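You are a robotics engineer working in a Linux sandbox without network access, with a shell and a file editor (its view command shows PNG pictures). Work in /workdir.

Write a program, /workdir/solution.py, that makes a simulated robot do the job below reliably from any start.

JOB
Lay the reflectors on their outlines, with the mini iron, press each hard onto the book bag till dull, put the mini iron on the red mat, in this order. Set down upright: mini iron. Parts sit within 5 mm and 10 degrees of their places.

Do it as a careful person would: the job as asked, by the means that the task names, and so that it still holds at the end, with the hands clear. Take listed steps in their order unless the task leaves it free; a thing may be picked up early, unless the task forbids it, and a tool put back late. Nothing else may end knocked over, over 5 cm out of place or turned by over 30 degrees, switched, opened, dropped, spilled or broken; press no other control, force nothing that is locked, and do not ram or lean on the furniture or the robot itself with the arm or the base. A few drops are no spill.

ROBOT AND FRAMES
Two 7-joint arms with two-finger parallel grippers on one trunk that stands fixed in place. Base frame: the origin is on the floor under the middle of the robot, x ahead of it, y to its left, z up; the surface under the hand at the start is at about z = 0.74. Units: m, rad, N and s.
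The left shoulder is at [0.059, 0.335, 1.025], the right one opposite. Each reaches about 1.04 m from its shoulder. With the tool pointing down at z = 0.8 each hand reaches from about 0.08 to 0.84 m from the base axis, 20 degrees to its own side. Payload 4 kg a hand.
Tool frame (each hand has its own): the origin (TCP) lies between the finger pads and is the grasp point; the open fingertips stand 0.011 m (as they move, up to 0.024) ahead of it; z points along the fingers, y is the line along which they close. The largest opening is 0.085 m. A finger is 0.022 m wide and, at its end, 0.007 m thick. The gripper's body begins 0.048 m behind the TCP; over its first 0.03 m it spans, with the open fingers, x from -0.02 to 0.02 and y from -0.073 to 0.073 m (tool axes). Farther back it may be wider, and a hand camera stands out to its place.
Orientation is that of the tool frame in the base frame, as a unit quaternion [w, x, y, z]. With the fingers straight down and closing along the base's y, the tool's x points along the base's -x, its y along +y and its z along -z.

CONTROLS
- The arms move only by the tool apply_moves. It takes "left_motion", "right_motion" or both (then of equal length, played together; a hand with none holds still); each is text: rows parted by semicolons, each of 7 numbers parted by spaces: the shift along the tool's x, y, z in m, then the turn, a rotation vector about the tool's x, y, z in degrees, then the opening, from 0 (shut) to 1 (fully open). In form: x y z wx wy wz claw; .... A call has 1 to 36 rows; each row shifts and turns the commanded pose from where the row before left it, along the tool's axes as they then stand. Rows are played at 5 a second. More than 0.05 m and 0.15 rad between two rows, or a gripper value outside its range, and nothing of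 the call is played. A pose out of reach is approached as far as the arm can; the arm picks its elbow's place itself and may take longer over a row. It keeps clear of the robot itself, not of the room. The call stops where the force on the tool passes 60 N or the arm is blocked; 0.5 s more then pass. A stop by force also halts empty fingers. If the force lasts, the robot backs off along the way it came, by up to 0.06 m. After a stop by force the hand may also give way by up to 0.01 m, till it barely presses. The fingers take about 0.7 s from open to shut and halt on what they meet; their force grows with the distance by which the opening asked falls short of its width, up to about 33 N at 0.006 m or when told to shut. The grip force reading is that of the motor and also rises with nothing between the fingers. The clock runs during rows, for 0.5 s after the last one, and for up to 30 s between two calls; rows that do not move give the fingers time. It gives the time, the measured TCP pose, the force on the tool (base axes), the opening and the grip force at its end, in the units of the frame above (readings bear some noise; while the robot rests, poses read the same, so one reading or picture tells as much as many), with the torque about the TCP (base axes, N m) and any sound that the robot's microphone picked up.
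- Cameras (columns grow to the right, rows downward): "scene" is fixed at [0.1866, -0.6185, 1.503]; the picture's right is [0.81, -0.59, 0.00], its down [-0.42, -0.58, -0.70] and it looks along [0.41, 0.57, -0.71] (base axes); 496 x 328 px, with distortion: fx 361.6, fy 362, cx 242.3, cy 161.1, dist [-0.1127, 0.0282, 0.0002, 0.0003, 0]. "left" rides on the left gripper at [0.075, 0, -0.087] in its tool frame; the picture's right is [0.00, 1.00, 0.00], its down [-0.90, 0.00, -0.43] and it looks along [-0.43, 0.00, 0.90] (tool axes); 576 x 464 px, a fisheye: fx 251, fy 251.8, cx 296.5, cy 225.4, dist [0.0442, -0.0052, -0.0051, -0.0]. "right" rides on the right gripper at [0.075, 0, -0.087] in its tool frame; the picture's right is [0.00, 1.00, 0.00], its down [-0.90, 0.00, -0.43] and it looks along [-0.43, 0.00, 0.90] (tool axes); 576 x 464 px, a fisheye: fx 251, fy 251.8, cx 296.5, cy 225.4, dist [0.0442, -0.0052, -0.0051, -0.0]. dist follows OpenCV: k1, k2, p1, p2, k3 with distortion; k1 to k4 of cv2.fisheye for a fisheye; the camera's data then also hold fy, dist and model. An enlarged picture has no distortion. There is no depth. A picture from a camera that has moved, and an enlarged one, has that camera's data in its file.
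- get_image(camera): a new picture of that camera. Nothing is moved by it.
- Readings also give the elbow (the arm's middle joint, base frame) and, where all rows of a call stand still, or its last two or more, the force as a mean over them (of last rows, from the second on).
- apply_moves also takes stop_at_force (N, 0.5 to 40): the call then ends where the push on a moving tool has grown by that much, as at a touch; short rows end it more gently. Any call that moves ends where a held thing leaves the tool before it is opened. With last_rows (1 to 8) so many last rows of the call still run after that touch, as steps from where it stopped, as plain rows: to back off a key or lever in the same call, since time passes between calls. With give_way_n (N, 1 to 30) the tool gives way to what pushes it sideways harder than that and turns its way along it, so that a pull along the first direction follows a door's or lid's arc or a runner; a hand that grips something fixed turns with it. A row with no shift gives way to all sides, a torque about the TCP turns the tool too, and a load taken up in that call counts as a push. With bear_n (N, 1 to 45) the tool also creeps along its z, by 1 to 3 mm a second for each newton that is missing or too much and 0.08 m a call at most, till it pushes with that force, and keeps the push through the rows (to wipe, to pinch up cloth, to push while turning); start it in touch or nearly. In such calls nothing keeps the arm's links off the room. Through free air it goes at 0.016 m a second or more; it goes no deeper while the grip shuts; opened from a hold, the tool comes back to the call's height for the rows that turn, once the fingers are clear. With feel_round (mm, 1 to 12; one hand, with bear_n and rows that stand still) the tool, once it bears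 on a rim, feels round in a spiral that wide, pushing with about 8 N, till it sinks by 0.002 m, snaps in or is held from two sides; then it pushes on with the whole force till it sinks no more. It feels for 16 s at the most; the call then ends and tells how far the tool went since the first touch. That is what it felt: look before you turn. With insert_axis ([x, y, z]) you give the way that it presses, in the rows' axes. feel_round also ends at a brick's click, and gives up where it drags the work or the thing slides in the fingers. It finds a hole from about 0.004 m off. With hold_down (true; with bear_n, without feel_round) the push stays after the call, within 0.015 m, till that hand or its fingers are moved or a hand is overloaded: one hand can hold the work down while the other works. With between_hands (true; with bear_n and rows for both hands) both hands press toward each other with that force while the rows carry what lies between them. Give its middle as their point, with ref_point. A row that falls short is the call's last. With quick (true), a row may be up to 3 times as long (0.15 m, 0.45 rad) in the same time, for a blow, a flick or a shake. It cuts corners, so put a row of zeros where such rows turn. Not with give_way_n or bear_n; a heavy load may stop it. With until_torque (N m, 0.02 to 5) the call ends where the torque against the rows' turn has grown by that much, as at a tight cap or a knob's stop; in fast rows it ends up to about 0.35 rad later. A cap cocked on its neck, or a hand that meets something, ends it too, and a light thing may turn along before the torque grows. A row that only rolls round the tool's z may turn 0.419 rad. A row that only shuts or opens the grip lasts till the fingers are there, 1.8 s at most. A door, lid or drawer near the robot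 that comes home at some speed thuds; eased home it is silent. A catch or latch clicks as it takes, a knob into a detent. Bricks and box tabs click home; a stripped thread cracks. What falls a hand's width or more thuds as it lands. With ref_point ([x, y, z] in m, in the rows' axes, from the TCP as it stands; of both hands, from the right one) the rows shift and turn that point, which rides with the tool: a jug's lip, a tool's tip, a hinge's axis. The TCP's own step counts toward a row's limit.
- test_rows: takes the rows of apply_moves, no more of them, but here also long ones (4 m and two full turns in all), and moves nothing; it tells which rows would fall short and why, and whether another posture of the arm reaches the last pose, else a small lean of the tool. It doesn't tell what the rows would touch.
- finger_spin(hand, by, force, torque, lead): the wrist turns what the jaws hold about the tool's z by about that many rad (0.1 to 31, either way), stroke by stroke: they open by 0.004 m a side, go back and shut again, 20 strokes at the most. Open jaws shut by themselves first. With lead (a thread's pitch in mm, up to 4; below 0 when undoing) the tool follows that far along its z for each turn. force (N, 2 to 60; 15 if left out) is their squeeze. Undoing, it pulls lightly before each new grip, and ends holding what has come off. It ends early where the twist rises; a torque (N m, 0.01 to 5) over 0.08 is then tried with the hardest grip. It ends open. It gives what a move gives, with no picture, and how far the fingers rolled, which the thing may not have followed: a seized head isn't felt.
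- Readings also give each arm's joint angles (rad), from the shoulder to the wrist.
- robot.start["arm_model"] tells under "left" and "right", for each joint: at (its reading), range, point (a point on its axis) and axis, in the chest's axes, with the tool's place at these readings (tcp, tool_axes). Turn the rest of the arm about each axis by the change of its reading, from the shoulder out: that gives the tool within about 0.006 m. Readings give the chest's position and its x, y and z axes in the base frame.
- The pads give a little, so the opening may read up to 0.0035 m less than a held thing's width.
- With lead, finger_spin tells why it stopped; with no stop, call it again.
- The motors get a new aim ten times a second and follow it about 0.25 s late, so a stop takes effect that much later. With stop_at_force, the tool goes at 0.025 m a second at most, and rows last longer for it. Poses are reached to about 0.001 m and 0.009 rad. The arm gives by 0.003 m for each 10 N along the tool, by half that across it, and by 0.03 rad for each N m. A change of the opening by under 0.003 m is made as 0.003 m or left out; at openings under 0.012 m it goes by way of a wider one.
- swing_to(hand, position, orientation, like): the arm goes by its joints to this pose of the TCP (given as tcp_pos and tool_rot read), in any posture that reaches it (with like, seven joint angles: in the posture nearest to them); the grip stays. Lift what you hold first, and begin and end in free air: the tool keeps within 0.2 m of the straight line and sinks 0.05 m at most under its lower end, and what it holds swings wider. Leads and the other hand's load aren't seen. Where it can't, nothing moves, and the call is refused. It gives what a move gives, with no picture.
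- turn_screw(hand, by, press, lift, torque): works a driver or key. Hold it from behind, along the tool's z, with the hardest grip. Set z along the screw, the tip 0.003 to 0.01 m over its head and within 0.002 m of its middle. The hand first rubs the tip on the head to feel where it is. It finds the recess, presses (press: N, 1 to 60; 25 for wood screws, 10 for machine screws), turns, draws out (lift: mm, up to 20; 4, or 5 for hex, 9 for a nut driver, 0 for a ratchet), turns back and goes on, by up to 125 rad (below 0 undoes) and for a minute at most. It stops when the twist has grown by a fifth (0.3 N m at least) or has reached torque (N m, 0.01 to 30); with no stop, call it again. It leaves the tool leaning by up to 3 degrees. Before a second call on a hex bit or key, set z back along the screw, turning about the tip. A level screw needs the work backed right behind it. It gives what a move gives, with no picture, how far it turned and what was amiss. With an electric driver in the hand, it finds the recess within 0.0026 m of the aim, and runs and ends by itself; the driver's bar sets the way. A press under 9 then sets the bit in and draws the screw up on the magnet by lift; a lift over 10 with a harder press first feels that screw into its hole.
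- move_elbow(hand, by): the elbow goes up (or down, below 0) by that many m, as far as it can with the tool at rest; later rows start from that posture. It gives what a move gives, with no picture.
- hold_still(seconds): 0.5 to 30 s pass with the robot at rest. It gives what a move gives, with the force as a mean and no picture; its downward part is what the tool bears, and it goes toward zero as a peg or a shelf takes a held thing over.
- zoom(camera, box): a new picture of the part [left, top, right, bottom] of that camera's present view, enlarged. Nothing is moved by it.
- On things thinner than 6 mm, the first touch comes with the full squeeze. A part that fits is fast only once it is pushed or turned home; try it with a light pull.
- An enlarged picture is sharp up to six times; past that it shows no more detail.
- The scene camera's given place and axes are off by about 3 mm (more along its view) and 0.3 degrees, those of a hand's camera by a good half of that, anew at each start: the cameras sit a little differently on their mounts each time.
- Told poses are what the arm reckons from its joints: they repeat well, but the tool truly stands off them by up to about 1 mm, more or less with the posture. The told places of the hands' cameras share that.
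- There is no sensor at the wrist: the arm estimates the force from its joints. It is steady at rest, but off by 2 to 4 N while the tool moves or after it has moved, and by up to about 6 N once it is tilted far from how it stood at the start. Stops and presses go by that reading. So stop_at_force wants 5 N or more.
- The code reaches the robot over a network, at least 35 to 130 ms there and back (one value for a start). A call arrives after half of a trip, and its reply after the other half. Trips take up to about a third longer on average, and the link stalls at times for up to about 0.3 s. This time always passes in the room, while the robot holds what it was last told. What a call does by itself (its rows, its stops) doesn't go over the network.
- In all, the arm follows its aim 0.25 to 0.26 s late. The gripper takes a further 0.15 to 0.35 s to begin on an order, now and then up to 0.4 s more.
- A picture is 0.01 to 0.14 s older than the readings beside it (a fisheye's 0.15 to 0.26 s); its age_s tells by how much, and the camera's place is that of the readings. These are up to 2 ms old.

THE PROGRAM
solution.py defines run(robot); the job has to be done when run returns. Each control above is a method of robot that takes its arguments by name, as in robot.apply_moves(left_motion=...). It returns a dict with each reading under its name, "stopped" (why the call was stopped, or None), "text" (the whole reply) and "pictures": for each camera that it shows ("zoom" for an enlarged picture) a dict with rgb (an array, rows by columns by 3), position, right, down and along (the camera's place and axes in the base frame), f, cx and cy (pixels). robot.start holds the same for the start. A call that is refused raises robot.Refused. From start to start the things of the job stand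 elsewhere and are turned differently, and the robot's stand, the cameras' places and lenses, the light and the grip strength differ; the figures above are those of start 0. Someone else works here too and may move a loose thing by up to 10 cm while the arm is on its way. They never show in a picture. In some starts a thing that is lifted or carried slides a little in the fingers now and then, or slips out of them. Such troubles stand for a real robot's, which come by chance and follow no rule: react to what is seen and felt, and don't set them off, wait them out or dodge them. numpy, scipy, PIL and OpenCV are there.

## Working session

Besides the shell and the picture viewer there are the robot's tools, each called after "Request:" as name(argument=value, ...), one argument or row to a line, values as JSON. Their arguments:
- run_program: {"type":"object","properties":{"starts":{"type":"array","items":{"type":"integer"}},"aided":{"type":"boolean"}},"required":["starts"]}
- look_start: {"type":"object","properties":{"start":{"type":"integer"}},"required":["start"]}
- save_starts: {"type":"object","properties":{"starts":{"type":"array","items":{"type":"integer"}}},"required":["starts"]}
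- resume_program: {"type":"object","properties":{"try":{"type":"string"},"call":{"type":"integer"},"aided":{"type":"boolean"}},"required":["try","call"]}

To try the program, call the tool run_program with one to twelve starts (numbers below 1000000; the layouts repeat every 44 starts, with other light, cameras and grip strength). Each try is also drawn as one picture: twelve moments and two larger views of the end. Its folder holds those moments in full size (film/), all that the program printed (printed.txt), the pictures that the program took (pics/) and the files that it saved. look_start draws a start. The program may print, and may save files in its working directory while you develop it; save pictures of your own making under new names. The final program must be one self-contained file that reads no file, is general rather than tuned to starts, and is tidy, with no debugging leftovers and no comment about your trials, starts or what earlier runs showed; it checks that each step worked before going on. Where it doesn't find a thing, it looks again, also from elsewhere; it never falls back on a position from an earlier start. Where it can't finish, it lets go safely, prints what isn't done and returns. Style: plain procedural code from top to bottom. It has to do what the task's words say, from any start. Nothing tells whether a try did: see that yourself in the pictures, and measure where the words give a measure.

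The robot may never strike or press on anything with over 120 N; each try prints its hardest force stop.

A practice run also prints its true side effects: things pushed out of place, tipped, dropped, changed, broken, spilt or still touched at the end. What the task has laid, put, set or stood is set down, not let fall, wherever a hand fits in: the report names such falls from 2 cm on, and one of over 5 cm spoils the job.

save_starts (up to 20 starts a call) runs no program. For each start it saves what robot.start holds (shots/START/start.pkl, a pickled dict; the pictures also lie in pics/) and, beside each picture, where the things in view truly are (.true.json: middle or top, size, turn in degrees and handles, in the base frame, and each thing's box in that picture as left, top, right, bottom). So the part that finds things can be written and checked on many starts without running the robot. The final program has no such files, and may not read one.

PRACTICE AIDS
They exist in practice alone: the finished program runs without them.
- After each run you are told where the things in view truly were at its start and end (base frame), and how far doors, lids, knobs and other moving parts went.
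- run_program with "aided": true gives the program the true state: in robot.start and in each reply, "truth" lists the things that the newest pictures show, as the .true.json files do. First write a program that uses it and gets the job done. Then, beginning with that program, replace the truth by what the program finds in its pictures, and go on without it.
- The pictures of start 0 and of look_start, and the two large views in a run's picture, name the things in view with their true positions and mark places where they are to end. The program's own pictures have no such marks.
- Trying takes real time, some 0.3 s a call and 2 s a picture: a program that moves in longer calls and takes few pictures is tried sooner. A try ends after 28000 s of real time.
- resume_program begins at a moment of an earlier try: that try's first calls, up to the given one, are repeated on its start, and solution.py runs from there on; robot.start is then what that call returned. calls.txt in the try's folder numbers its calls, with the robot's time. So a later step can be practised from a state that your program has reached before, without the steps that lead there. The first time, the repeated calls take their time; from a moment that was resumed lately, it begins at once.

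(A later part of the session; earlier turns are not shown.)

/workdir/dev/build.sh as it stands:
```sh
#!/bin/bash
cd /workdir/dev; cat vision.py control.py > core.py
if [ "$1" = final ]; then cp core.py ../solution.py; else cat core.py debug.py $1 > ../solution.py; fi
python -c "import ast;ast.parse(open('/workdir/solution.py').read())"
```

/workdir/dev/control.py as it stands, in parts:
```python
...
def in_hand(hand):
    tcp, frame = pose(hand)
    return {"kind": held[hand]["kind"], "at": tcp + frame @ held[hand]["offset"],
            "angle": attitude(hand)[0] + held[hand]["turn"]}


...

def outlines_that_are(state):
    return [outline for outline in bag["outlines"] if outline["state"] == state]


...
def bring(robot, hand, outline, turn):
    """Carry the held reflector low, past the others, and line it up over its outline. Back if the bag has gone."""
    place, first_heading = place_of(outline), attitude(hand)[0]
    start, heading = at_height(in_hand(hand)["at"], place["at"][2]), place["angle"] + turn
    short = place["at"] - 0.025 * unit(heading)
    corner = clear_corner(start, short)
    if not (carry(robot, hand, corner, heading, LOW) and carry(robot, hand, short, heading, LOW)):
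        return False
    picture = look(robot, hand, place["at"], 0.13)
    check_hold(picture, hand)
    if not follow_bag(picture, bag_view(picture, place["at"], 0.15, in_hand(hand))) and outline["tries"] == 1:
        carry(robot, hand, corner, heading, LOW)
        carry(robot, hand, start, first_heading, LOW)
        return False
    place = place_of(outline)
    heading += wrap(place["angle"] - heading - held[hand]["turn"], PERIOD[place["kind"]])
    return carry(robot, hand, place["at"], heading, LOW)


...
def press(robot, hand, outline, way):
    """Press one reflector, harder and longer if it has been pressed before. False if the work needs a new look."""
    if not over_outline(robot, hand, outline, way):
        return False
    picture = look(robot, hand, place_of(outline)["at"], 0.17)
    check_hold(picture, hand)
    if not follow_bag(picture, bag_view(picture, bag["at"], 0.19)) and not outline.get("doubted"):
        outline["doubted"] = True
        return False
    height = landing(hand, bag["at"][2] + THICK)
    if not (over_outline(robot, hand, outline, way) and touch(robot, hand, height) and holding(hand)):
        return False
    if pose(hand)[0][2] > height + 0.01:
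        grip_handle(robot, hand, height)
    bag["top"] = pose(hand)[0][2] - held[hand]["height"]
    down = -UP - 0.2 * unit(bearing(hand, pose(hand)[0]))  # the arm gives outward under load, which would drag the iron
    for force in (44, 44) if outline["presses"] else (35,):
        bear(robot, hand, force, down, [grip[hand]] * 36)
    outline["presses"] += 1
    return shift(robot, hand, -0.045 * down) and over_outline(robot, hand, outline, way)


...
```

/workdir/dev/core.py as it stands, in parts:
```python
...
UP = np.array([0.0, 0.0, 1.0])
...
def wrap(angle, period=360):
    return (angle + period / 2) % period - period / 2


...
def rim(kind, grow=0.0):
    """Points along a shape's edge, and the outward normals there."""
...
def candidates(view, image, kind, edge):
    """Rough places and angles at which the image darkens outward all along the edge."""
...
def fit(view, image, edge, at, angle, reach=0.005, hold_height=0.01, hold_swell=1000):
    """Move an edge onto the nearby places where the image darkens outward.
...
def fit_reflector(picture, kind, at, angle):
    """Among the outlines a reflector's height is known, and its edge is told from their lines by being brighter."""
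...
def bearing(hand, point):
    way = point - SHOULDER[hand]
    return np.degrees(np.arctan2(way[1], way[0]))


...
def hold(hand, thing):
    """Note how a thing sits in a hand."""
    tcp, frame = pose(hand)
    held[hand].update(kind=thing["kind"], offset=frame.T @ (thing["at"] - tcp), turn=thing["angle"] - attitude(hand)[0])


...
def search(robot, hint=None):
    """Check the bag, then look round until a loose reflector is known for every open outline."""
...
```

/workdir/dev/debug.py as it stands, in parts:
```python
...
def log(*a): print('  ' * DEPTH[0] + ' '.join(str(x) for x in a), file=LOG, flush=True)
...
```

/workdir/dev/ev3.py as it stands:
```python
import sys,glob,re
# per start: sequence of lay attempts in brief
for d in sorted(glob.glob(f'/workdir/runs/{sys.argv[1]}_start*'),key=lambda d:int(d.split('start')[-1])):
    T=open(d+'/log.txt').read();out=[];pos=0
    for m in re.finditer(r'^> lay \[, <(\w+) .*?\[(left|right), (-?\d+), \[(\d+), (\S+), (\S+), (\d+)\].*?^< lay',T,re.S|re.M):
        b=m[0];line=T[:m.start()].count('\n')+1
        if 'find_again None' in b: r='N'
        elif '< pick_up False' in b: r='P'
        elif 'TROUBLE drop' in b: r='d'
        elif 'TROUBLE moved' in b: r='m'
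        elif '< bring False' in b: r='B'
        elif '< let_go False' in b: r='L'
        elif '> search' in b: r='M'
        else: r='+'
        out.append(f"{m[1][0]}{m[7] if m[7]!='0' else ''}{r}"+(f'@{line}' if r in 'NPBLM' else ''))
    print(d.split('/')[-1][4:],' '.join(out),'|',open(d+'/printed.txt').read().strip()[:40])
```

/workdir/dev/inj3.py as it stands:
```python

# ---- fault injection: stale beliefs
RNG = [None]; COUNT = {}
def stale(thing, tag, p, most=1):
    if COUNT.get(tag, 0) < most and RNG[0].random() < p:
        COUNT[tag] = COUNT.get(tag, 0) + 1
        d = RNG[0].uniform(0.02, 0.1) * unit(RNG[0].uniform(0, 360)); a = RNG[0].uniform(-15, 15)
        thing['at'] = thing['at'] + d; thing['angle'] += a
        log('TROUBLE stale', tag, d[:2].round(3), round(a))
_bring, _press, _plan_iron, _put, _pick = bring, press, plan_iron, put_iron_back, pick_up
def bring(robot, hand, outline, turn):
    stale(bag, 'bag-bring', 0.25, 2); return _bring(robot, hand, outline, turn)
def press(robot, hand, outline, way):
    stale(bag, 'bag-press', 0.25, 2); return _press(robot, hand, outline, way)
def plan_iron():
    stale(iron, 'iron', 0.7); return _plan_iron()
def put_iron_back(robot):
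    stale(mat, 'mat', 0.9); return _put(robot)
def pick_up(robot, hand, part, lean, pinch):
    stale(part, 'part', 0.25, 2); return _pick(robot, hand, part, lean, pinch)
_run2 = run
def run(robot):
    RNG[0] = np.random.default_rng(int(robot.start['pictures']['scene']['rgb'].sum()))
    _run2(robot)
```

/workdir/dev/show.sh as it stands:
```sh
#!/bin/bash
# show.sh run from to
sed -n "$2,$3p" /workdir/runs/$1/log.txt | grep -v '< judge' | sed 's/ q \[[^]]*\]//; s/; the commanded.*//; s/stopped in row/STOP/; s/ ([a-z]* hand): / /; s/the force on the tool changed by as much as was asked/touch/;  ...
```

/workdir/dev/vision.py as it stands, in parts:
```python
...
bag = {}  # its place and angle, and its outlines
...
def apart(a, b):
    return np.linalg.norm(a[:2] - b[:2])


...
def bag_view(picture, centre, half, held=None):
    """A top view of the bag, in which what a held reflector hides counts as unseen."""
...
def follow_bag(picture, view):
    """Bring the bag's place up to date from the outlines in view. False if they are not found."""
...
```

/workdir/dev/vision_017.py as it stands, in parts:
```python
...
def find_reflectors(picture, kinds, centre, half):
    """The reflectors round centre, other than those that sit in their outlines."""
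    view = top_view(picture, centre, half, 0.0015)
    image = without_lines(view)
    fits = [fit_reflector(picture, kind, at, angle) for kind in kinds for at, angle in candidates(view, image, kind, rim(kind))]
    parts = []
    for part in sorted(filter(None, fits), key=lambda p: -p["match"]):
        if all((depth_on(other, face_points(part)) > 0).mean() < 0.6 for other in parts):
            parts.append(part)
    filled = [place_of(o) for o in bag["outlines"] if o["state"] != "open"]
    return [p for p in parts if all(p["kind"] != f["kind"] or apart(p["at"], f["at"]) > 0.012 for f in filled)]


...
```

```bash
cd /workdir/dev && python - <<'EOF'
s=open('control.py').read()
def rep(a,b):
    global s
    assert s.count(a)==1,(a,s.count(a))
    s=s.replace(a,b)
rep('''def outlines_that_are(state):''','''def sure_of_bag(picture, view, outline):
    """Follow the bag from close to an outline. Failing that, a look from above must have confirmed its place."""
    if follow_bag(picture, view):
        return True
    doubted, outline["doubted"] = outline.get("doubted"), bag["at"]
    return doubted is not None and apart(doubted, bag["at"]) < 0.008


def outlines_that_are(state):''')
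rep('''    if not follow_bag(picture, bag_view(picture, place["at"], 0.15, in_hand(hand))) and outline["tries"] == 1:''',
    '''    if not sure_of_bag(picture, bag_view(picture, place["at"], 0.15, in_hand(hand)), outline):''')
rep('''    if not follow_bag(picture, bag_view(picture, bag["at"], 0.19)) and not outline.get("doubted"):
        outline["doubted"] = True
        return False
''','''    if not sure_of_bag(picture, bag_view(picture, bag["at"], 0.19), outline):
        return False
''')
open('control.py','w').write(s)
EOF
cat vision.py control.py | awk 'length>120 {print FILENAME": "NR": "length": "$0}'; sed -n '/^def failed_like/,/^def next_job/p' control.py
```

```text
-: 259: 125:             step = np.linalg.solve(slopes.T @ (weight[:, None] * slopes) + np.diag(holds), slopes.T @ (weight * miss) - pull)
-: 299: 121:     fits = [fit_reflector(picture, kind, *guess) for kind in kinds for guess in candidates(view, image, kind, rim(kind))]
-: 348: 126:         bag["outlines"].append({"kind": o["kind"], "offset": offset, "turn": turn, "state": "open", "tries": 0, "presses": 0})
-: 414: 121:     body = max((fit(view, view["white"], rim("iron"), handle["at"], handle["angle"] + flip, 0.008) for flip in (0, 180)),
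-: 499: 122:     heading0, heading = (bearing(hand, p) + wrap(h - bearing(hand, p)) for p, h in ((start, heading0), (target, heading)))
-: 599: 123:         hold(hand, dict(last, at=found["at"] - top * UP, angle=last["angle"] if last["kind"] == "dot" else found["angle"]))
def failed_like(hand, middle, heading):
    """How often a grip along this line has failed here; with this very hand and heading it counts twice."""
    return sum((abs(wrap(way - heading, 180)) < 20) + (abs(wrap(way - heading)) < 20 and other == hand) * 1
               for other, at, way in failures if apart(at, middle) < 0.012)


def plan_grip(part, outline):
    """The hand, its lean and its pinch on the reflector, and its heading to the outline. None if nothing reaches."""
    others = np.vstack([rim_points(other, 0.002) for other in other_reflectors(part)] + [np.zeros(2)])
    place, plans = place_of(outline), []
    for hand, pinch in product(REST, PINCHES[part["kind"]]):
        risk = pinch[3] + 2 * max(under_fingers(part, pinch, part["clutter"]) - 10, 0)
        risk += 40 * failed_like(hand, *pinch_at(part, pinch)) + 5 * apart(pose(hand)[0], part["at"])
        for lean in range(-20, 41, 5):
            cost = risk + abs(lean) + grip_cost(hand, part, pinch, lean, others)
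            for spin in range(0, 360, max(PERIOD[part["kind"]], 30)) if cost < np.inf else ():
                end = grip_cost(hand, dict(place, angle=place["angle"] + spin), pinch, lean, others)
                plans.append((cost + end + abs(wrap(spin)) / 40, hand, lean, pinch, pinch[0] + spin))
    best = min(plans, default=[np.inf])
    return best[1:] if best[0] < np.inf else None


def next_job():
```

```bash
cd /workdir/dev && python - <<'EOF'
def rep(a,b):
    global s
    assert s.count(a)==1,(a,s.count(a))
    s=s.replace(a,b)
s=open('vision.py').read()
rep('''            step = np.linalg.solve(slopes.T @ (weight[:, None] * slopes) + np.diag(holds), slopes.T @ (weight * miss) - pull)
''','''            weighted = slopes.T * weight
            step = np.linalg.solve(weighted @ slopes + np.diag(holds), weighted @ miss - pull)
''')
rep('''    fits = [fit_reflector(picture, kind, *guess) for kind in kinds for guess in candidates(view, image, kind, rim(kind))]
''','''    fits = [fit_reflector(picture, kind, at, angle)
            for kind in kinds for at, angle in candidates(view, image, kind, rim(kind))]
''')
rep('''        bag["outlines"].append({"kind": o["kind"], "offset": offset, "turn": turn, "state": "open", "tries": 0, "presses": 0})
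''','''        bag["outlines"].append(dict(kind=o["kind"], offset=offset, turn=turn, state="open", tries=0, presses=0))
''')
rep('''    body = max((fit(view, view["white"], rim("iron"), handle["at"], handle["angle"] + flip, 0.008) for flip in (0, 180)),
               key=lambda f: f["match"])
''','''    fits = [fit(view, view["white"], rim("iron"), handle["at"], handle["angle"] + flip, 0.008) for flip in (0, 180)]
    body = max(fits, key=lambda found: found["match"])
''')
open('vision.py','w').write(s)
s=open('control.py').read()
rep('''    heading0, heading = (bearing(hand, p) + wrap(h - bearing(hand, p)) for p, h in ((start, heading0), (target, heading)))
''','''    heading0 = bearing(hand, start) + wrap(heading0 - bearing(hand, start))
    heading = bearing(hand, target) + wrap(heading - bearing(hand, target))
''')
rep('''        hold(hand, dict(last, at=found["at"] - top * UP, angle=last["angle"] if last["kind"] == "dot" else found["angle"]))
''','''        angle = last["angle"] if last["kind"] == "dot" else found["angle"]
        hold(hand, dict(last, at=found["at"] - top * UP, angle=angle))
''')
rep('''    return sum((abs(wrap(way - heading, 180)) < 20) + (abs(wrap(way - heading)) < 20 and other == hand) * 1
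               for other, at, way in failures if apart(at, middle) < 0.012)
''','''    return sum(2 if other == hand and abs(wrap(way - heading)) < 20 else 1
               for other, at, way in failures if apart(at, middle) < 0.012 and abs(wrap(way - heading, 180)) < 20)
''')
open('control.py','w').write(s)
EOF
cat inj1.py > inj4.py; sed -e 's/RNG = \[None\]; COUNT = {}/STALE = {}/; s/COUNT/STALE/g; s/_bring/_bring3/g; s/_run2/_run3/g' inj3.py | sed -e "s/'part', 0.25, 2/'part', 0.0, 2/" >> inj4.py; ./build.sh inj4.py; python -m pyflakes core.py 2>/dev/null; tail -22 inj4.py | head -12
```

```text
STALE = {}
def stale(thing, tag, p, most=1):
    if STALE.get(tag, 0) < most and RNG[0].random() < p:
        STALE[tag] = STALE.get(tag, 0) + 1
        d = RNG[0].uniform(0.02, 0.1) * unit(RNG[0].uniform(0, 360)); a = RNG[0].uniform(-15, 15)
        thing['at'] = thing['at'] + d; thing['angle'] += a
        log('TROUBLE stale', tag, d[:2].round(3), round(a))
_bring3, _press, _plan_iron, _put, _pick = bring, press, plan_iron, put_iron_back, pick_up
def bring(robot, hand, outline, turn):
    stale(bag, 'bag-bring', 0.25, 2); return _bring3(robot, hand, outline, turn)
def press(robot, hand, outline, way):
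    stale(bag, 'bag-press', 0.25, 2); return _press(robot, hand, outline, way)
```

Request:
run_program(
  starts=[77,78,79,80,81,82],
  aided=true,
)

```text
start 77: the program ran to its end; ended at 1050 s after 509 calls; force stops 0; side effects: none; picture: runs/024_start77/film.png
truly, at the start (base frame, m): book bag middle [0.604, -0.03, 0.756], turned -90.0 degrees; reflective chevron middle [0.607, 0.333, 0.757], turned -90.0 degrees; reflective chevron middle [0.607, 0.265, 0.757], turned -90.0 degrees; reflective chevron middle [0.607, 0.197, 0.757], turned -90.0 degrees; reflective dot middle [0.522, 0.31, 0.757], turned -90.0 degrees; reflective dot middle [0.522, 0.22, 0.757], turned -90.0 degrees; reflective bar middle [0.697, 0.333, 0.757], turned -90.0 degrees; reflective bar middle [0.697, 0.265, 0.757], turned -90.0 degrees; reflective bar middle [0.697, 0.197, 0.757], turned -90.0 degrees; mini iron middle [0.591, -0.32, 0.792], turned 0.0 degrees; red mat top [0.587, -0.32, 0.754], turned 0.0 degrees; mini iron slider middle [0.631, -0.32, 0.792], slid to 0.011 (shut 0.0, open 0.011); red mat middle [0.587, -0.32, 0.751], turned 0.0 degrees; reflector board middle [0.607, -0.03, 0.748], turned -90.0 degrees; reflector leaflet middle [0.874, -0.03, 0.873], turned -90.0 degrees
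truly, at the end (base frame, m): book bag middle [0.612, -0.027, 0.756], turned -91.0 degrees; reflective chevron middle [0.626, -0.027, 0.766], turned -91.0 degrees; reflective chevron middle [0.644, 0.211, 0.755], turned -66.0 degrees; reflective chevron middle [0.625, 0.027, 0.766], turned -91.0 degrees; reflective dot middle [0.624, -0.143, 0.766], turned 159.0 degrees; reflective dot middle [0.626, 0.086, 0.766], turned -143.0 degrees; reflective bar middle [0.546, 0.068, 0.766], turned 0.0 degrees; reflective bar middle [0.546, -0.026, 0.766], turned -2.0 degrees; reflective bar middle [0.543, -0.12, 0.766], turned -2.0 degrees; mini iron middle [0.591, -0.318, 0.792], turned 0.0 degrees; red mat top [0.59, -0.318, 0.754], turned -1.0 degrees; mini iron slider middle [0.631, -0.318, 0.792], slid to 0.011 (shut 0.0, open 0.011); red mat middle [0.59, -0.318, 0.751], turned -1.0 degrees
truly, parts that move: mini iron slider slides from 0 (shut) to 11 (open) mm: 11 at the start, 11 to 11 on the way, 11 at the end
Not done: a chevron is not in its outline

start 78: the program ran to its end; ended at 909 s after 450 calls; force stops 0; side effects: none; picture: runs/024_start78/film.png
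truly, at the start (base frame, m): book bag middle [0.604, -0.03, 0.756], turned -90.0 degrees; reflective chevron middle [0.607, 0.333, 0.757], turned -90.0 degrees; reflective chevron middle [0.607, 0.265, 0.757], turned -90.0 degrees; reflective chevron middle [0.607, 0.197, 0.757], turned -90.0 degrees; reflective dot middle [0.522, 0.31, 0.757], turned -90.0 degrees; reflective dot middle [0.522, 0.22, 0.757], turned -90.0 degrees; reflective bar middle [0.697, 0.333, 0.757], turned -90.0 degrees; reflective bar middle [0.697, 0.265, 0.757], turned -90.0 degrees; reflective bar middle [0.697, 0.197, 0.757], turned -90.0 degrees; mini iron middle [0.591, -0.32, 0.792], turned 0.0 degrees; red mat top [0.587, -0.32, 0.754], turned 0.0 degrees; reflector board middle [0.607, -0.03, 0.748], turned -90.0 degrees; mini iron slider middle [0.631, -0.32, 0.792], slid to 0.011 (shut 0.0, open 0.011); red mat middle [0.587, -0.32, 0.751], turned 0.0 degrees
truly, at the end (base frame, m): book bag middle [0.61, -0.028, 0.756], turned -90.0 degrees; reflective chevron middle [0.623, -0.03, 0.766], turned -91.0 degrees; reflective chevron middle [0.623, -0.083, 0.766], turned -90.0 degrees; reflective chevron middle [0.623, 0.026, 0.766], turned -90.0 degrees; reflective dot middle [0.623, 0.086, 0.766], turned -29.0 degrees; reflective dot middle [0.622, -0.143, 0.766], turned -82.0 degrees; reflective bar middle [0.544, 0.064, 0.766], turned -2.0 degrees; reflective bar middle [0.542, -0.028, 0.766], turned 0.0 degrees; reflective bar middle [0.543, -0.123, 0.766], turned 0.0 degrees; mini iron middle [0.59, -0.319, 0.792], turned -1.0 degrees; red mat top [0.589, -0.319, 0.754], turned 0.0 degrees; mini iron slider middle [0.631, -0.32, 0.792], slid to 0.011 (shut 0.0,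 open 0.011); red mat middle [0.589, -0.319, 0.751], turned 0.0 degrees
truly, parts that move: mini iron slider slides from 0 (shut) to 11 (open) mm: 11 at the start, 11 to 11 on the way, 11 at the end
All reflectors are pressed on, and the iron is on its mat.

start 79: the program ran to its end; ended at 917 s after 470 calls; force stops 0; side effects: none; picture: runs/024_start79/film.png
truly, at the start (base frame, m): book bag middle [0.604, -0.03, 0.756], turned -90.0 degrees; reflective chevron middle [0.607, 0.333, 0.757], turned -90.0 degrees; reflective chevron middle [0.607, 0.265, 0.757], turned -90.0 degrees; reflective chevron middle [0.607, 0.197, 0.757], turned -90.0 degrees; reflective dot middle [0.522, 0.31, 0.757], turned -90.0 degrees; reflective dot middle [0.522, 0.22, 0.757], turned -90.0 degrees; reflective bar middle [0.697, 0.333, 0.757], turned -90.0 degrees; reflective bar middle [0.697, 0.265, 0.757], turned -90.0 degrees; reflective bar middle [0.697, 0.197, 0.757], turned -90.0 degrees; mini iron middle [0.591, -0.32, 0.792], turned 0.0 degrees; red mat top [0.587, -0.32, 0.754], turned 0.0 degrees; mini iron slider middle [0.631, -0.32, 0.792], slid to 0.011 (shut 0.0, open 0.011); red mat middle [0.587, -0.32, 0.751], turned 0.0 degrees; reflector board middle [0.607, -0.03, 0.748], turned -90.0 degrees
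truly, at the end (base frame, m): book bag middle [0.6, -0.029, 0.756], turned -89.0 degrees; reflective chevron middle [0.614, -0.084, 0.766], turned -89.0 degrees; reflective chevron middle [0.613, -0.029, 0.766], turned -90.0 degrees; reflective chevron middle [0.613, 0.027, 0.766], turned -90.0 degrees; reflective dot middle [0.614, -0.144, 0.766], turned -58.0 degrees; reflective dot middle [0.611, 0.086, 0.766], turned -18.0 degrees; reflective bar middle [0.532, 0.065, 0.766], turned 1.0 degrees; reflective bar middle [0.534, -0.125, 0.766], turned -179.0 degrees; reflective bar middle [0.533, -0.03, 0.766], turned -179.0 degrees; mini iron middle [0.586, -0.321, 0.792], turned 1.0 degrees; red mat top [0.585, -0.321, 0.754], turned 1.0 degrees; mini iron slider middle [0.626, -0.32, 0.792], slid to 0.011 (shut 0.0, open 0.011); red mat middle [0.585, -0.321, 0.751], turned 1.0 degrees
truly, parts that move: mini iron slider slides from 0 (shut) to 11 (open) mm: 11 at the start, 11 to 11 on the way, 11 at the end
All reflectors are pressed on, and the iron is on its mat.

start 80: the program ran to its end; ended at 1538 s after 726 calls; force stops 5, the hardest at 60 N; side effects: none; picture: runs/024_start80/film.png
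truly, at the start (base frame, m): book bag middle [0.604, -0.03, 0.756], turned -90.0 degrees; reflective chevron middle [0.607, 0.333, 0.757], turned -90.0 degrees; reflective chevron middle [0.607, 0.265, 0.757], turned -90.0 degrees; reflective chevron middle [0.607, 0.197, 0.757], turned -90.0 degrees; reflective dot middle [0.522, 0.31, 0.757], turned -90.0 degrees; reflective dot middle [0.522, 0.22, 0.757], turned -90.0 degrees; reflective bar middle [0.697, 0.333, 0.757], turned -90.0 degrees; reflective bar middle [0.697, 0.265, 0.757], turned -90.0 degrees; reflective bar middle [0.697, 0.197, 0.757], turned -90.0 degrees; mini iron middle [0.591, -0.32, 0.792], turned 0.0 degrees; red mat top [0.587, -0.32, 0.754], turned 0.0 degrees; mini iron slider middle [0.631, -0.32, 0.792], slid to 0.011 (shut 0.0, open 0.011); red mat middle [0.587, -0.32, 0.751], turned 0.0 degrees; reflector board middle [0.607, -0.03, 0.748], turned -90.0 degrees
truly, at the end (base frame, m): book bag middle [0.607, -0.029, 0.756], turned -90.0 degrees; reflective chevron middle [0.62, 0.028, 0.766], turned -94.0 degrees; reflective chevron middle [0.656, -0.04, 0.766], turned -104.0 degrees; reflective chevron middle [0.632, -0.089, 0.766], turned -85.0 degrees; reflective dot middle [0.62, 0.086, 0.766], turned -29.0 degrees; reflective dot middle [0.621, -0.145, 0.766], turned -60.0 degrees; reflective bar middle [0.541, 0.066, 0.766], turned 0.0 degrees; reflective bar middle [0.542, -0.029, 0.766], turned 1.0 degrees; reflective bar middle [0.54, -0.123, 0.766], turned 0.0 degrees; mini iron middle [0.587, -0.323, 0.792], turned 0.0 degrees; red mat top [0.588, -0.32, 0.754], turned 0.0 degrees; mini iron slider middle [0.627, -0.323, 0.792], slid to 0.011 (shut 0.0, open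 0.011); red mat middle [0.588, -0.32, 0.751], turned 0.0 degrees
truly, parts that move: mini iron slider slides from 0 (shut) to 11 (open) mm: 11 at the start, 11 to 11 on the way, 11 at the end
Not done: a chevron is not in its outline; a chevron is not in its outline

start 81: the program ran to its end; ended at 985 s after 476 calls; force stops 0; side effects: none; picture: runs/024_start81/film.png
truly, at the start (base frame, m): book bag middle [0.604, -0.03, 0.756], turned -90.0 degrees; reflective chevron middle [0.607, 0.333, 0.757], turned -90.0 degrees; reflective chevron middle [0.607, 0.265, 0.757], turned -90.0 degrees; reflective chevron middle [0.607, 0.197, 0.757], turned -90.0 degrees; reflective dot middle [0.522, 0.31, 0.757], turned -90.0 degrees; reflective dot middle [0.522, 0.22, 0.757], turned -90.0 degrees; reflective bar middle [0.697, 0.333, 0.757], turned -90.0 degrees; reflective bar middle [0.697, 0.265, 0.757], turned -90.0 degrees; reflective bar middle [0.697, 0.197, 0.757], turned -90.0 degrees; mini iron middle [0.591, -0.32, 0.792], turned 0.0 degrees; red mat top [0.587, -0.32, 0.754], turned 0.0 degrees; mini iron slider middle [0.631, -0.32, 0.792], slid to 0.011 (shut 0.0, open 0.011); red mat middle [0.587, -0.32, 0.751], turned 0.0 degrees; reflector board middle [0.607, -0.03, 0.748], turned -90.0 degrees
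truly, at the end (base frame, m): book bag middle [0.606, -0.028, 0.756], turned -90.0 degrees; reflective chevron middle [0.618, -0.084, 0.766], turned -90.0 degrees; reflective chevron middle [0.62, -0.029, 0.766], turned -90.0 degrees; reflective chevron middle [0.619, 0.026, 0.766], turned -90.0 degrees; reflective dot middle [0.619, 0.086, 0.766], turned -30.0 degrees; reflective dot middle [0.619, -0.145, 0.766], turned -115.0 degrees; reflective bar middle [0.539, 0.067, 0.766], turned 0.0 degrees; reflective bar middle [0.54, -0.029, 0.766], turned 0.0 degrees; reflective bar middle [0.539, -0.123, 0.766], turned 178.0 degrees; mini iron middle [0.59, -0.32, 0.792], turned 0.0 degrees; red mat top [0.587, -0.32, 0.754], turned 0.0 degrees; mini iron slider middle [0.63, -0.32, 0.792], slid to 0.011 (shut 0.0, open 0.011); red mat middle [0.587, -0.32, 0.751], turned 0.0 degrees
truly, parts that move: mini iron slider slides from 0 (shut) to 11 (open) mm: 11 at the start, 11 to 11 on the way, 11 at the end
All reflectors are pressed on, and the iron is on its mat.

start 82: the program ran to its end; ended at 1036 s after 486 calls; force stops 0; side effects: none; picture: runs/024_start82/film.png
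truly, at the start (base frame, m): book bag middle [0.604, -0.03, 0.756], turned -90.0 degrees; reflective chevron middle [0.607, 0.333, 0.757], turned -90.0 degrees; reflective chevron middle [0.607, 0.265, 0.757], turned -90.0 degrees; reflective chevron middle [0.607, 0.197, 0.757], turned -90.0 degrees; reflective dot middle [0.522, 0.31, 0.757], turned -90.0 degrees; reflective dot middle [0.522, 0.22, 0.757], turned -90.0 degrees; reflective bar middle [0.697, 0.333, 0.757], turned -90.0 degrees; reflective bar middle [0.697, 0.265, 0.757], turned -90.0 degrees; reflective bar middle [0.697, 0.197, 0.757], turned -90.0 degrees; mini iron middle [0.591, -0.32, 0.792], turned 0.0 degrees; red mat top [0.587, -0.32, 0.754], turned 0.0 degrees; reflector board middle [0.607, -0.03, 0.748], turned -90.0 degrees; mini iron slider middle [0.631, -0.32, 0.792], slid to 0.011 (shut 0.0, open 0.011); red mat middle [0.587, -0.32, 0.751], turned 0.0 degrees
truly, at the end (base frame, m): book bag middle [0.607, -0.028, 0.756], turned -90.0 degrees; reflective chevron middle [0.619, 0.028, 0.766], turned -90.0 degrees; reflective chevron middle [0.62, -0.028, 0.766], turned -89.0 degrees; reflective chevron middle [0.62, -0.084, 0.766], turned -90.0 degrees; reflective dot middle [0.619, -0.143, 0.766], turned -30.0 degrees; reflective dot middle [0.62, 0.088, 0.766], turned -37.0 degrees; reflective bar middle [0.54, 0.067, 0.766], turned 0.0 degrees; reflective bar middle [0.539, -0.028, 0.766], turned 0.0 degrees; reflective bar middle [0.54, -0.125, 0.766], turned 0.0 degrees; mini iron middle [0.588, -0.319, 0.792], turned 0.0 degrees; red mat top [0.588, -0.32, 0.754], turned 0.0 degrees; mini iron slider middle [0.628, -0.319, 0.792], slid to 0.011 (shut 0.0, open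 0.011); red mat middle [0.588, -0.32, 0.751], turned 0.0 degrees
truly, parts that move: mini iron slider slides from 0 (shut) to 11 (open) mm: 11 at the start, 11 to 11 on the way, 11 at the end
All reflectors are pressed on, and the iron is on its mat.
```

```bash
cd /workdir/dev && python ev3.py 024; for s in 77 80; do echo == $s; grep -n "^> lay \|TROUBLE\|pick_up [TF]\|bring [TF]\|let_go False\|60 N" ../runs/024_start$s/log.txt | sed 's/ q \[[^]]*\]//; s/ miss.*shine [0-9.]*>//; s/  */ /g; s/; the comm.*//' | grep -v "pick_up True\|bring True\|let_go False" | cut -c1-175 | head -75; done
```

```text
start77 cm cd cd c+ cm c30P@211 cP@244 cP@278 cP@311 c30P@347 cP@381 cB@416 cP@466 c30P@499 cP@532 c30P@565 c+ dd d+ dd dM@737 d+ b40+ b40+ b+ | Not done: a chevron is not in its outlin
start78 cd c+ c+ cd cP@170 cm c+ dm d20+ dd dB@385 d20d d20L@469 b+ b+ b30+ | All reflectors are pressed on, and the i
start79 cm cP@63 cd cB@140 cB@175 cB@215 c+ cd c+ c+ dd d+ d+ bB@479 bP@516 b40m bN@588 bd b+ b40+ b+ | All reflectors are pressed on, and the i
start80 c+ cd cP@95 c30P@127 cB@158 c30P@203 cm cm c+ cB@341 c+ d+ dd d20+ b40+ bd b40d bP@623 c30B@653 c30P@688 c30P@720 c30P@751 cP@783 cP@813 cP@844 cP@874 c30P@906 c30P@936 c30P@968 c30P@999 c30P@1031 cP@1062 cP@1092 cP@1123 c30P@1153 c30P@1184 c30P@1215 c30P@1247 c+ cP@1308 cP@1338 cP@1369 bL@1400 b+ | Not done: a chevron is not in its outlin
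start81 cd cL@69 cL@110 cB@151 cd cd cL@275 cm c30P@357 cm cL@432 dd d+ d+ b+ b+ b40+ | All reflectors are pressed on, and the i
start82 c+ c+ cd cm c+ dd dd d20m dB@313 d20d d20+ d+ b30+ b40N@483 bN@508 bP@535 b40P@570 b30P@606 b40P@641 bP@677 bP@712 b40+ b+ | All reflectors are pressed on, and the i
== 77
28:> lay [, <chevron [0.6058 0.1989 0.7582] 269.9 m1.00>, <O chevron [ 0.615 -0.084] open t0 p0, [left, 0, [0, -0.0105, 0.056, 0], 0]]
39: TROUBLE moved chevron [0.5931 0.1605 0.7885]
66:> lay [, <chevron [0.5935 0.1599 0.7508] 266.4 m1.00>, <O chevron [ 0.616 -0.083] open t1 p0, [left, 0, [0, -0.0105, 0.056, 0], 0]]
78: TROUBLE drop <chevron [0.5939 0.1593 0.7884] 267.4 m0.00>
81: < bring False 
102:> lay [, <chevron [0.5944 0.1533 0.7644] 268.8 m0.70>, <O chevron [0.616 0.027] open t0 p0, [left, 0, [180, -0.0105, 0.056, 0], 180]]
116: TROUBLE drop <chevron [0.593 0.0409 0.7835] 266.8 m0.00>
119: < bring False 
140:> lay [, <chevron [0.596 0.0455 0.7669] 267.0 m1.00>, <O chevron [0.616 0.027] open t1 p0, [left, 0, [0, -0.0105, 0.056, 0], 0]]
169:> lay [, <chevron [0.6059 0.2662 0.7588] 269.8 m1.00>, <O chevron [ 0.618 -0.083] open t2 p0, [left, 0, [0, -0.0105, 0.056, 0], 0]]
181: TROUBLE stale bag-bring [-0. -0.031] -1
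182: TROUBLE moved chevron [0.6181 0.1994 0.7875]
211:> lay [, <chevron [0.6188 0.2002 0.7573] 240.7 m1.00>, <O chevron [ 0.616 -0.085] open t3 p0, [left, 0, [90, 0.0064, 0.028, 30], 90]]
220: < pick_up False 
244:> lay [, <chevron [0.6205 0.2039 0.7593] 267.7 m0.90>, <O chevron [ 0.616 -0.083] open t4 p0, [left, 0, [0, -0.0105, 0.056, 0], 0]]
254: < pick_up False 
278:> lay [, <chevron [0.6245 0.2032 0.7525] 267.3 m1.00>, <O chevron [ 0.616 -0.083] open t5 p0, [left, 0, [180, -0.0105, 0.056, 0], 180]]
287: < pick_up False 
311:> lay [, <chevron [0.6198 0.2033 0.7596] 269.4 m0.90>, <O chevron [ 0.616 -0.083] open t6 p0, [right, 25, [180, -0.0105, 0.056, 0], 180]]
322: < pick_up False 
347:> lay [, <chevron [0.6244 0.2028 0.7565] 269.4 m0.90>, <O chevron [ 0.616 -0.084] open t7 p0, [left, 0, [90, 0.0064, 0.028, 30], 90]]
357: < pick_up False 
381:> lay [, <chevron [0.624 0.2052 0.7544] 288.6 m1.00>, <O chevron [ 0.616 -0.083] open t8 p0, [left, 0, [0, -0.0105, 0.056, 0], 0]]
392: < pick_up False 
416:> lay [, <chevron [0.6333 0.207 0.7513] 285.3 m1.00>, <O chevron [ 0.621 -0.083] open t9 p0, [left, 0, [180, -0.0105, 0.056, 0], 180]]
428: TROUBLE stale bag-bring [0.008 0.081] 8
437: < bring False 
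466:> lay [, <chevron [0.6372 0.2082 0.7539] 289.2 m1.00>, <O chevron [ 0.621 -0.082] open t10 p0, [left, 0, [0, -0.0105, 0.056, 0], 0]]
475: < pick_up False 
499:> lay [, <chevron [0.6403 0.2084 0.7537] 287.3 m1.00>, <O chevron [ 0.621 -0.082] open t11 p0, [left, 0, [90, 0.0064, 0.028, 30], 90]]
508: < pick_up False 
532:> lay [, <chevron [0.64 0.2096 0.7546] 288.5 m1.00>, <O chevron [ 0.621 -0.082] open t12 p0, [left, 0, [0, -0.0105, 0.056, 0], 0]]
541: < pick_up False 
565:> lay [, <chevron [0.6429 0.2097 0.7525] 286.7 m1.00>, <O chevron [ 0.621 -0.082] open t13 p0, [right, 20, [90, 0.0064, 0.028, 30], 90]]
576: < pick_up False 
597:> lay [, <chevron [0.6165 0.3353 0.7594] 269.1 m1.00>, <O chevron [ 0.622 -0.029] open t0 p0, [left, 0, [0, -0.0105, 0.056, 0], 0]]
628:> lay [, <dot [0.531 0.2239 0.7593] 89.3 m1.00>, <O dot [ 0.623 -0.142] open t0 p0, [right, 5, [0, 0, 0.038, 0], 300]]
642: TROUBLE drop <dot [0.5304 0.0798 0.7892] 66.9 m0.00>
645: < bring False 
666:> lay [, <dot [0.529 0.0821 0.7696] 89.3 m1.00>, <O dot [0.623 0.087] open t0 p0, [right, 0, [0, 0, 0.038, 0], 330]]
695:> lay [, <dot [0.5323 0.3131 0.7604] 89.3 m1.00>, <O dot [ 0.621 -0.145] open t1 p0, [left, 10, [180, 0, 0.038, 0], 210]]
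710: TROUBLE drop <dot [0.5313 0.1553 0.7912] 99.9 m0.00>
713: < bring False 
737:> lay [, <dot [0.5302 0.1552 0.7509] 89.3 m1.00>, <O dot [ 0.62 -0.142] open t2 p0, [right, 0, [0, 0, 0.038, 0], 300]]
781:> lay [, <dot [ 0.6253 -0.1402 0.7696] 89.3 m1.00>, <O dot [ 0.62 -0.143] open t3 p0, [right, 0, [0, 0, 0.038, 0], 300]]
810:> lay [, <bar [0.7143 0.2114 0.7577] 15.3 m1.00>, <O bar [ 0.541 -0.123] open t0 p0, [left, 0, [270, 0, 0.08, 40], 270]]
840:> lay [, <bar [0.706 0.2665 0.7582] -1.1 m1.00>, <O bar [ 0.542 -0.027] open t0 p0, [left, 0, [270, 0, 0.08, 40], 270]]
870:> lay [, <bar [0.7062 0.3343 0.7587] -0.7 m1.00>, <O bar [0.543 0.068] open t0 p0, [left, 0, [0, -0.028, 0.032, 0], 0]]
923: TROUBLE stale iron [-0.059 0.054] -6
1051:TROUBLE stale mat [-0.031 -0.054] -5
== 80
28:> lay [, <chevron [0.6062 0.1979 0.7609] 269.9 m1.00>, <O chevron [ 0.615 -0.084] open t0 p0, [left, 0, [0, -0.0105, 0.056, 0], 0]]
58:> lay [, <chevron [0.6064 0.2659 0.76 ] 269.9 m1.00>, <O chevron [ 0.617 -0.03 ] open t0 p0, [left, 0, [0, -0.0105, 0.056, 0], 0]]
71: TROUBLE drop <chevron [0.6055 0.0935 0.7938] 270.1 m0.00>
74: < bring False 
95:> lay [, <chevron [0.606 0.0935 0.7709] 269.9 m1.00>, <O chevron [0.617 0.025] open t0 p0, [left, 0, [0, -0.0105, 0.056, 0], 0]]
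104: # 49 t=103.4 apply left [0.6076, 0.102, 0.7881] o 0.0488 F [-0.6, -0.8, 4.3] {'bear_n': 8} stopped in row 2 (left hand): the force on the tool passed its limit at 60 N (t
106: < pick_up False 
127:> lay [, <chevron [0.6121 0.0926 0.7712] 269.8 m1.00>, <O chevron [0.617 0.025] open t1 p0, [left, 0, [90, 0.0064, 0.028, 30], 90]]
137: < pick_up False 
158:> lay [, <chevron [0.6141 0.0879 0.7713] 265.8 m1.00>, <O chevron [0.617 0.025] open t2 p0, [right, 0, [180, -0.0105, 0.056, 0], 180]]
171: TROUBLE stale bag-bring [-0.018 0.027] -7
180: < bring False 
203:> lay [, <chevron [0.6103 0.0873 0.7731] 265.1 m1.00>, <O chevron [0.615 0.026] open t3 p0, [right, 0, [90, 0.0064, 0.028, 30], 90]]
213: < pick_up False 
234:> lay [, <chevron [0.6118 0.0882 0.7726] 264.0 m1.00>, <O chevron [0.614 0.025] open t4 p0, [left, 0, [180, -0.0105, 0.056, 0], 180]]
246: TROUBLE moved chevron [0.6107 0.1848 0.7907]
273:> lay [, <chevron [0.6109 0.1822 0.7607] 234.5 m1.00>, <O chevron [ 0.617 -0.029] open t1 p0, [left, 0, [0, -0.0105, 0.056, 0], 0]]
284: TROUBLE moved chevron [0.6005 0.2214 0.7886]
311:> lay [, <chevron [0.601 0.2219 0.7599] 247.9 m1.00>, <O chevron [ 0.617 -0.029] open t2 p0, [left, 0, [0, -0.0105, 0.056, 0], 0]]
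341:> lay [, <chevron [0.6071 0.3331 0.7621] 269.9 m1.00>, <O chevron [0.617 0.025] open t5 p0, [left, 0, [0, -0.0105, 0.056, 0], 0]]
353: TROUBLE stale bag-bring [-0.051 0.062] -13
362: < bring False 
391:> lay [, <chevron [0.6065 0.3338 0.7604] 269.2 m1.00>, <O chevron [0.617 0.025] open t6 p0, [left, 0, [180, -0.0105, 0.056, 0], 180]]
421:> lay [, <dot [0.5216 0.2211 0.7615] 89.9 m1.00>, <O dot [ 0.617 -0.143] open t0 p0, [left, 5, [180, 0, 0.038, 0], 210]]
450:> lay [, <dot [0.5218 0.3108 0.7614] 89.9 m1.00>, <O dot [0.617 0.085] open t0 p0, [left, 0, [180, 0, 0.038, 0], 240]]
464: TROUBLE drop <dot [0.5769 0.0981 0.7941] 150.0 m0.00>
467: < bring False 
488:> lay [, <dot [0.578 0.0996 0.7693] 89.9 m1.00>, <O dot [0.617 0.085] open t1 p0, [left, 0, [270, 0, 0.038, 20], 270]]
517:> lay [, <bar [0.6965 0.1971 0.76 ] -0.1 m1.00>, <O bar [ 0.538 -0.124] open t0 p0, [left, 0, [270, 0, 0.08, 40], 270]]
546:> lay [, <bar [0.6965 0.2653 0.7603] -0.1 m1.00>, <O bar [ 0.537 -0.03 ] open t0 p0, [left, 0, [0, -0.028, 0.032, 0], 0]]
559: TROUBLE drop <bar [0.5654 0.2674 0.7957] 75.4 m0.00>
562: < bring False 
586:> lay [, <bar [0.5643 0.2675 0.7531] 77.2 m1.00>, <O bar [ 0.537 -0.029] open t1 p0, [left, 0, [270, 0, 0.08, 40], 270]]
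599: TROUBLE drop <bar [ 0.562 -0.0293 0.7887] 89.4 m0.00>
602: < bring False 
623:> lay [, <bar [ 0.5622 -0.0284 0.7715] 90.2 m1.00>, <O bar [ 0.537 -0.029] open t2 p0, [left, 0, [180, 0.028, 0.032, 0], 180]]
632: < pick_up False 
653:> lay [, <chevron [ 0.61 -0.0314 0.7709] 270.4 m1.00>, <O chevron [ 0.617 -0.03 ] open t3 p0, [left, 0, [90, 0.0064, 0.028, 30], 90]]
667: < bring False 
688:> lay [, <chevron [ 0.6101 -0.035 0.7715] 268.1 m1.00>, <O chevron [ 0.617 -0.03 ] open t4 p0, [right, 0, [90, 0.0064, 0.028, 30], 90]]
699: < pick_up False 
720:> lay [, <chevron [ 0.608 -0.0345 0.7732] 271.5 m1.00>, <O chevron [ 0.615 -0.03 ] open t5 p0, [right, 0, [90, 0.0064, 0.028, 30], 90]]
728: # 333 t=674.6 apply right [0.6116, -0.0406, 0.7913] o 0.0107 F [-1.5, 1.7, 4.1] {'bear_n': 8} stopped in row 11 (right hand): the force on the tool passed its limit at 60
730: < pick_up False 
751:> lay [, <chevron [ 0.6091 -0.037 0.7729] 270.5 m1.00>, <O chevron [ 0.615 -0.03 ] open t6 p0, [left, 0, [90, 0.0064, 0.028, 30], 90]]
762: < pick_up False 
783:> lay [, <chevron [ 0.6128 -0.0369 0.7711] 266.6 m1.00>, <O chevron [ 0.617 -0.03 ] open t7 p0, [left, 0, [0, -0.0105, 0.056, 0], 0]]
792: < pick_up False 
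813:> lay [, <chevron [ 0.6133 -0.0368 0.7713] 266.8 m1.00>, <O chevron [ 0.617 -0.03 ] open t8 p0, [right, 0, [180, -0.0105, 0.056, 0], 180]]
823: < pick_up False 
844:> lay [, <chevron [ 0.6141 -0.0365 0.7728] 266.2 m1.00>, <O chevron [ 0.615 -0.03 ] open t9 p0, [right, 0, [0, -0.0105, 0.056, 0], 0]]
853: < pick_up False 
874:> lay [, <chevron [ 0.6164 -0.0365 0.773 ] 265.4 m1.00>, <O chevron [ 0.615 -0.03 ] open t10 p0, [left, 0, [180, -0.0105, 0.056, 0], 180]]
885: < pick_up False 
906:> lay [, <chevron [ 0.622 -0.0856 0.7713] 264.0 m1.00>, <O chevron [ 0.617 -0.084] open t1 p0, [left, 0, [90, 0.0064, 0.028, 30], 90]]
915: < pick_up False 
936:> lay [, <chevron [ 0.6229 -0.0855 0.7714] 258.5 m1.00>, <O chevron [ 0.617 -0.084] open t2 p0, [right, 0, [90, 0.0064, 0.028, 30], 90]]
945: # 417 t=868.2 apply right [0.6229, -0.0917, 0.7909] o 0.0208 F [-1.5, 1.0, 5.8] {'bear_n': 8} stopped in row 11 (right hand): the force on the tool passed its limit at 60
947: < pick_up False 
968:> lay [, <chevron [ 0.622 -0.089 0.7733] 261.1 m1.00>, <O chevron [ 0.615 -0.085] open t3 p0, [right, 0, [90, 0.0064, 0.028, 30], 90]]
976: # 429 t=891.7 apply right [0.6248, -0.0963, 0.7913] o 0.018 F [-2.1, -0.6, 3.3] {'bear_n': 8} stopped in row 11 (right hand): the force on the tool passed its limit at 60
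978: < pick_up False 
999:> lay [, <chevron [ 0.6212 -0.0854 0.7732] 262.8 m1.00>, <O chevron [ 0.615 -0.084] open t4 p0, [left, 0, [90, 0.0064, 0.028, 30], 90]]
1010: < pick_up False 
1031:> lay [, <chevron [ 0.6241 -0.0369 0.7715] 265.1 m1.00>, <O chevron [ 0.617 -0.03 ] open t11 p0, [left, 0, [90, 0.0064, 0.028, 30], 90]]
1041: < pick_up False 
1062:> lay [, <chevron [ 0.6258 -0.0893 0.7716] 257.7 m1.00>, <O chevron [ 0.617 -0.084] open t5 p0, [left, 0, [0, -0.0105, 0.056, 0], 0]]
1071: < pick_up False 
1092:> lay [, <chevron [ 0.628 -0.0898 0.771 ] 257.3 m1.00>, <O chevron [ 0.617 -0.084] open t6 p0, [right, 0, [180, -0.0105, 0.056, 0], 180]]
1102: < pick_up False 
1123:> lay [, <chevron [ 0.6303 -0.0915 0.7729] 252.7 m1.00>, <O chevron [ 0.616 -0.085] open t7 p0, [right, 0, [0, -0.0105, 0.056, 0], 0]]
1132: < pick_up False 
1153:> lay [, <chevron [ 0.6347 -0.0932 0.7728] 252.0 m1.00>, <O chevron [ 0.616 -0.085] open t8 p0, [right, 0, [90, 0.0064, 0.028, 30], 90]]
1161: # 500 t=1046.9 apply right [0.636, -0.0996, 0.7912] o 0.0208 F [-2.6, 1.1, 2.8] {'bear_n': 8} stopped in row 11 (right hand): the force on the tool passed its limit at 6
1163: < pick_up False 
```

```bash
cd /workdir/dev && cat > ev4.py <<'EOF'
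import re,glob,os,sys,collections
T=collections.defaultdict(lambda:[0,0]); S=collections.defaultdict(lambda:[0,0])
for d in sorted(sum([glob.glob(f'/workdir/runs/{p}_start*') for p in sys.argv[1:]],[])):
    f=d+'/log.txt'
    if not os.path.exists(f): continue
    cur=None
    for l in open(f):
        m=re.search(r'> pick_up \[, (\w+), <(\w+) \[([^]]*)\].*>, (-?\d+), \[(.*)\]\]',l)
        if m: cur=[m.group(2),m.group(5).split(', ')[2],int(m.group(4)),None]
        m=re.search(r'< find_again <.*\(\[([^]]*)\], [-\d.]+, (\d+)\)',l)
        if m and cur:
            z=float(m.group(1).split(',')[2]); tilt=int(m.group(2))
            cur[3]='tilted' if tilt>2 else 'bag' if z>0.763 else 'rails' if z>0.754 else 'board' if z>0.745 else 'table'
        m=re.search(r'< pick_up (\w+)',l)
        if m and cur and cur[3]:
            k=(cur[0],cur[1],cur[3],'lean' if abs(cur[2])>5 else 'straight'); T[k][0]+=m.group(1)=='True'; T[k][1]+=1
            if cur[3]=='bag' and cur[1]=='0.056': S[d[-11:]][0]+=m.group(1)=='True'; S[d[-11:]][1]+=1
for k in sorted(T): print(k,T[k])
print(dict(S))
EOF
python ev4.py 018 019 021 022 023 024; ./show.sh 024_start80 783 796 200;  ./show.sh 024_start80 813 826 200
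```

```text
('bar', '0.032', 'bag', 'straight') [8, 9]
('bar', '0.032', 'rails', 'lean') [3, 3]
('bar', '0.032', 'rails', 'straight') [81, 82]
('bar', '0.032', 'tilted', 'lean') [1, 1]
('bar', '0.032', 'tilted', 'straight') [4, 9]
('bar', '0.08', 'board', 'straight') [4, 4]
('bar', '0.08', 'rails', 'straight') [15, 15]
('bar', '0.08', 'tilted', 'straight') [1, 3]
('chevron', '0.028', 'bag', 'straight') [1, 20]
('chevron', '0.028', 'rails', 'straight') [1, 1]
('chevron', '0.028', 'table', 'straight') [0, 5]
('chevron', '0.028', 'tilted', 'lean') [0, 2]
('chevron', '0.028', 'tilted', 'straight') [5, 12]
('chevron', '0.056', 'bag', 'straight') [28, 43]
('chevron', '0.056', 'board', 'straight') [2, 3]
('chevron', '0.056', 'rails', 'lean') [16, 16]
('chevron', '0.056', 'rails', 'straight') [98, 102]
('chevron', '0.056', 'table', 'lean') [0, 2]
('chevron', '0.056', 'table', 'straight') [2, 8]
('chevron', '0.056', 'tilted', 'lean') [1, 2]
('chevron', '0.056', 'tilted', 'straight') [6, 16]
('dot', '0.038', 'bag', 'straight') [18, 18]
('dot', '0.038', 'board', 'straight') [5, 5]
('dot', '0.038', 'rails', 'lean') [8, 8]
('dot', '0.038', 'rails', 'straight') [57, 57]
('dot', '0.038', 'table', 'straight') [1, 2]
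('dot', '0.038', 'tilted', 'straight') [4, 5]
{'019_start51': [1, 1], '019_start53': [1, 2], '019_start58': [1, 1], '019_start60': [4, 6], '019_start61': [1, 1], '023_start71': [1, 1], '023_start72': [2, 2], '023_start73': [3, 5], '023_start74': [1, 1], '024_start77': [1, 1], '024_start78': [1, 1], '024_start79': [5, 5], '024_start80': [3, 13], '024_start81': [3, 3]}
> lay [, <chevron [ 0.6128 -0.0369 0.7711] 266.6 m1.00>, <O chevron [ 0.617 -0.03 ] open t7 p0 miss 8.3 shine 1.63>, [left, 0, [0, -0.0105, 0.056, 0], 0]]
 > pick_up [, left, <chevron [ 0.6128 -0.0369 0.7711] 266.6 m1.00>, 0, [0, -0.0105, 0.056, 0]]
 # 353 t=721.5 left [0.6139, -0.0169, 0.8804] o 0.0705 F [0.0, -0.2, 0.9] 
 # 354 t=722.9 left [0.6136, -0.0169, 0.8212] o 0.0705 F [0.3, -0.1, 1.3] 
 # 355 zoom pic 61 pick_up
 < find_again <chevron [ 0.6131 -0.0378 0.7711] 266.6 m1.00> <chevron [ 0.6128 -0.0369 0.7711] 266.6 m1.00>([0.613, -0.037, 0.766], -93.0, 0)
 # 356 t=724.5 left [0.6135, -0.0272, 0.8036] o 0.0705 F [-0.2, 0.0, 1.2] 
 # 357 t=726.7 left [0.614, -0.0276, 0.7832] o 0.0705 F [0.7, -0.2, 1.7] {'stop_at_force': 6} STOP 8 touch
 # 358 t=730.4 left [0.6155, -0.029, 0.788] o 0.0493 F [-1.0, -0.2, 8.8] {'bear_n': 8} 
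 < pick_up False 
 > let_go [, left, 0.74]
 # 359 t=733.2 left [0.6153, -0.029, 0.7884] o 0.068 F [-0.3, 0.2, 0.1] 
 # 360 t=734.4 left [0.614, -0.0271, 0.8124] o 0.068 F [0.2, -0.2, -0.4] 
 < let_go False 
> lay [, <chevron [ 0.6133 -0.0368 0.7713] 266.8 m1.00>, <O chevron [ 0.617 -0.03 ] open t8 p0 miss 8.1 shine 1.62>, [right, 0, [180, -0.0105, 0.056, 0], 180]]
 > pick_up [, right, <chevron [ 0.6133 -0.0368 0.7713] 266.8 m1.00>, 0, [180, -0.0105, 0.056, 0]]
 # 364 t=747.4 left [0.4189, 0.3794, 0.98] o 0.0848 F [0.3, -0.8, 1.5] 
 # 365 t=750.5 right [0.6127, -0.0362, 0.8807] o 0.07 F [-1.5, 0.7, 0.5] 
 # 366 t=752.0 right [0.6133, -0.0365, 0.8216] o 0.07 F [-2.4, 1.6, 0.8] 
 # 367 zoom pic 63 pick_up
 < find_again <chevron [ 0.6133 -0.0403 0.7713] 266.9 m1.00> <chevron [ 0.6133 -0.0368 0.7713] 266.8 m1.00>([0.614, -0.037, 0.766], -93.0, 0)
 # 368 t=753.5 right [0.6137, -0.0297, 0.8035] o 0.07 F [-2.1, 1.5, 1.2] 
 # 369 t=755.8 right [0.6151, -0.0297, 0.7833] o 0.07 F [0.2, 1.1, 2.5] {'stop_at_force': 6} STOP 8 touch
 # 370 t=758.7 right [0.6153, -0.0281, 0.7877] o 0.05 F [-1.9, 1.6, 7.8] {'bear_n': 8} 
 < pick_up False 
 > let_go [, right, 0.74]
 # 371 t=761.6 right [0.6149, -0.0282, 0.788] o 0.0685 F [-1.9, 0.7, -0.1] 
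 # 372 t=762.8 right [0.6145, -0.0294, 0.8128] o 0.0685 F [-0.5, -0.1, 1.0] 
```

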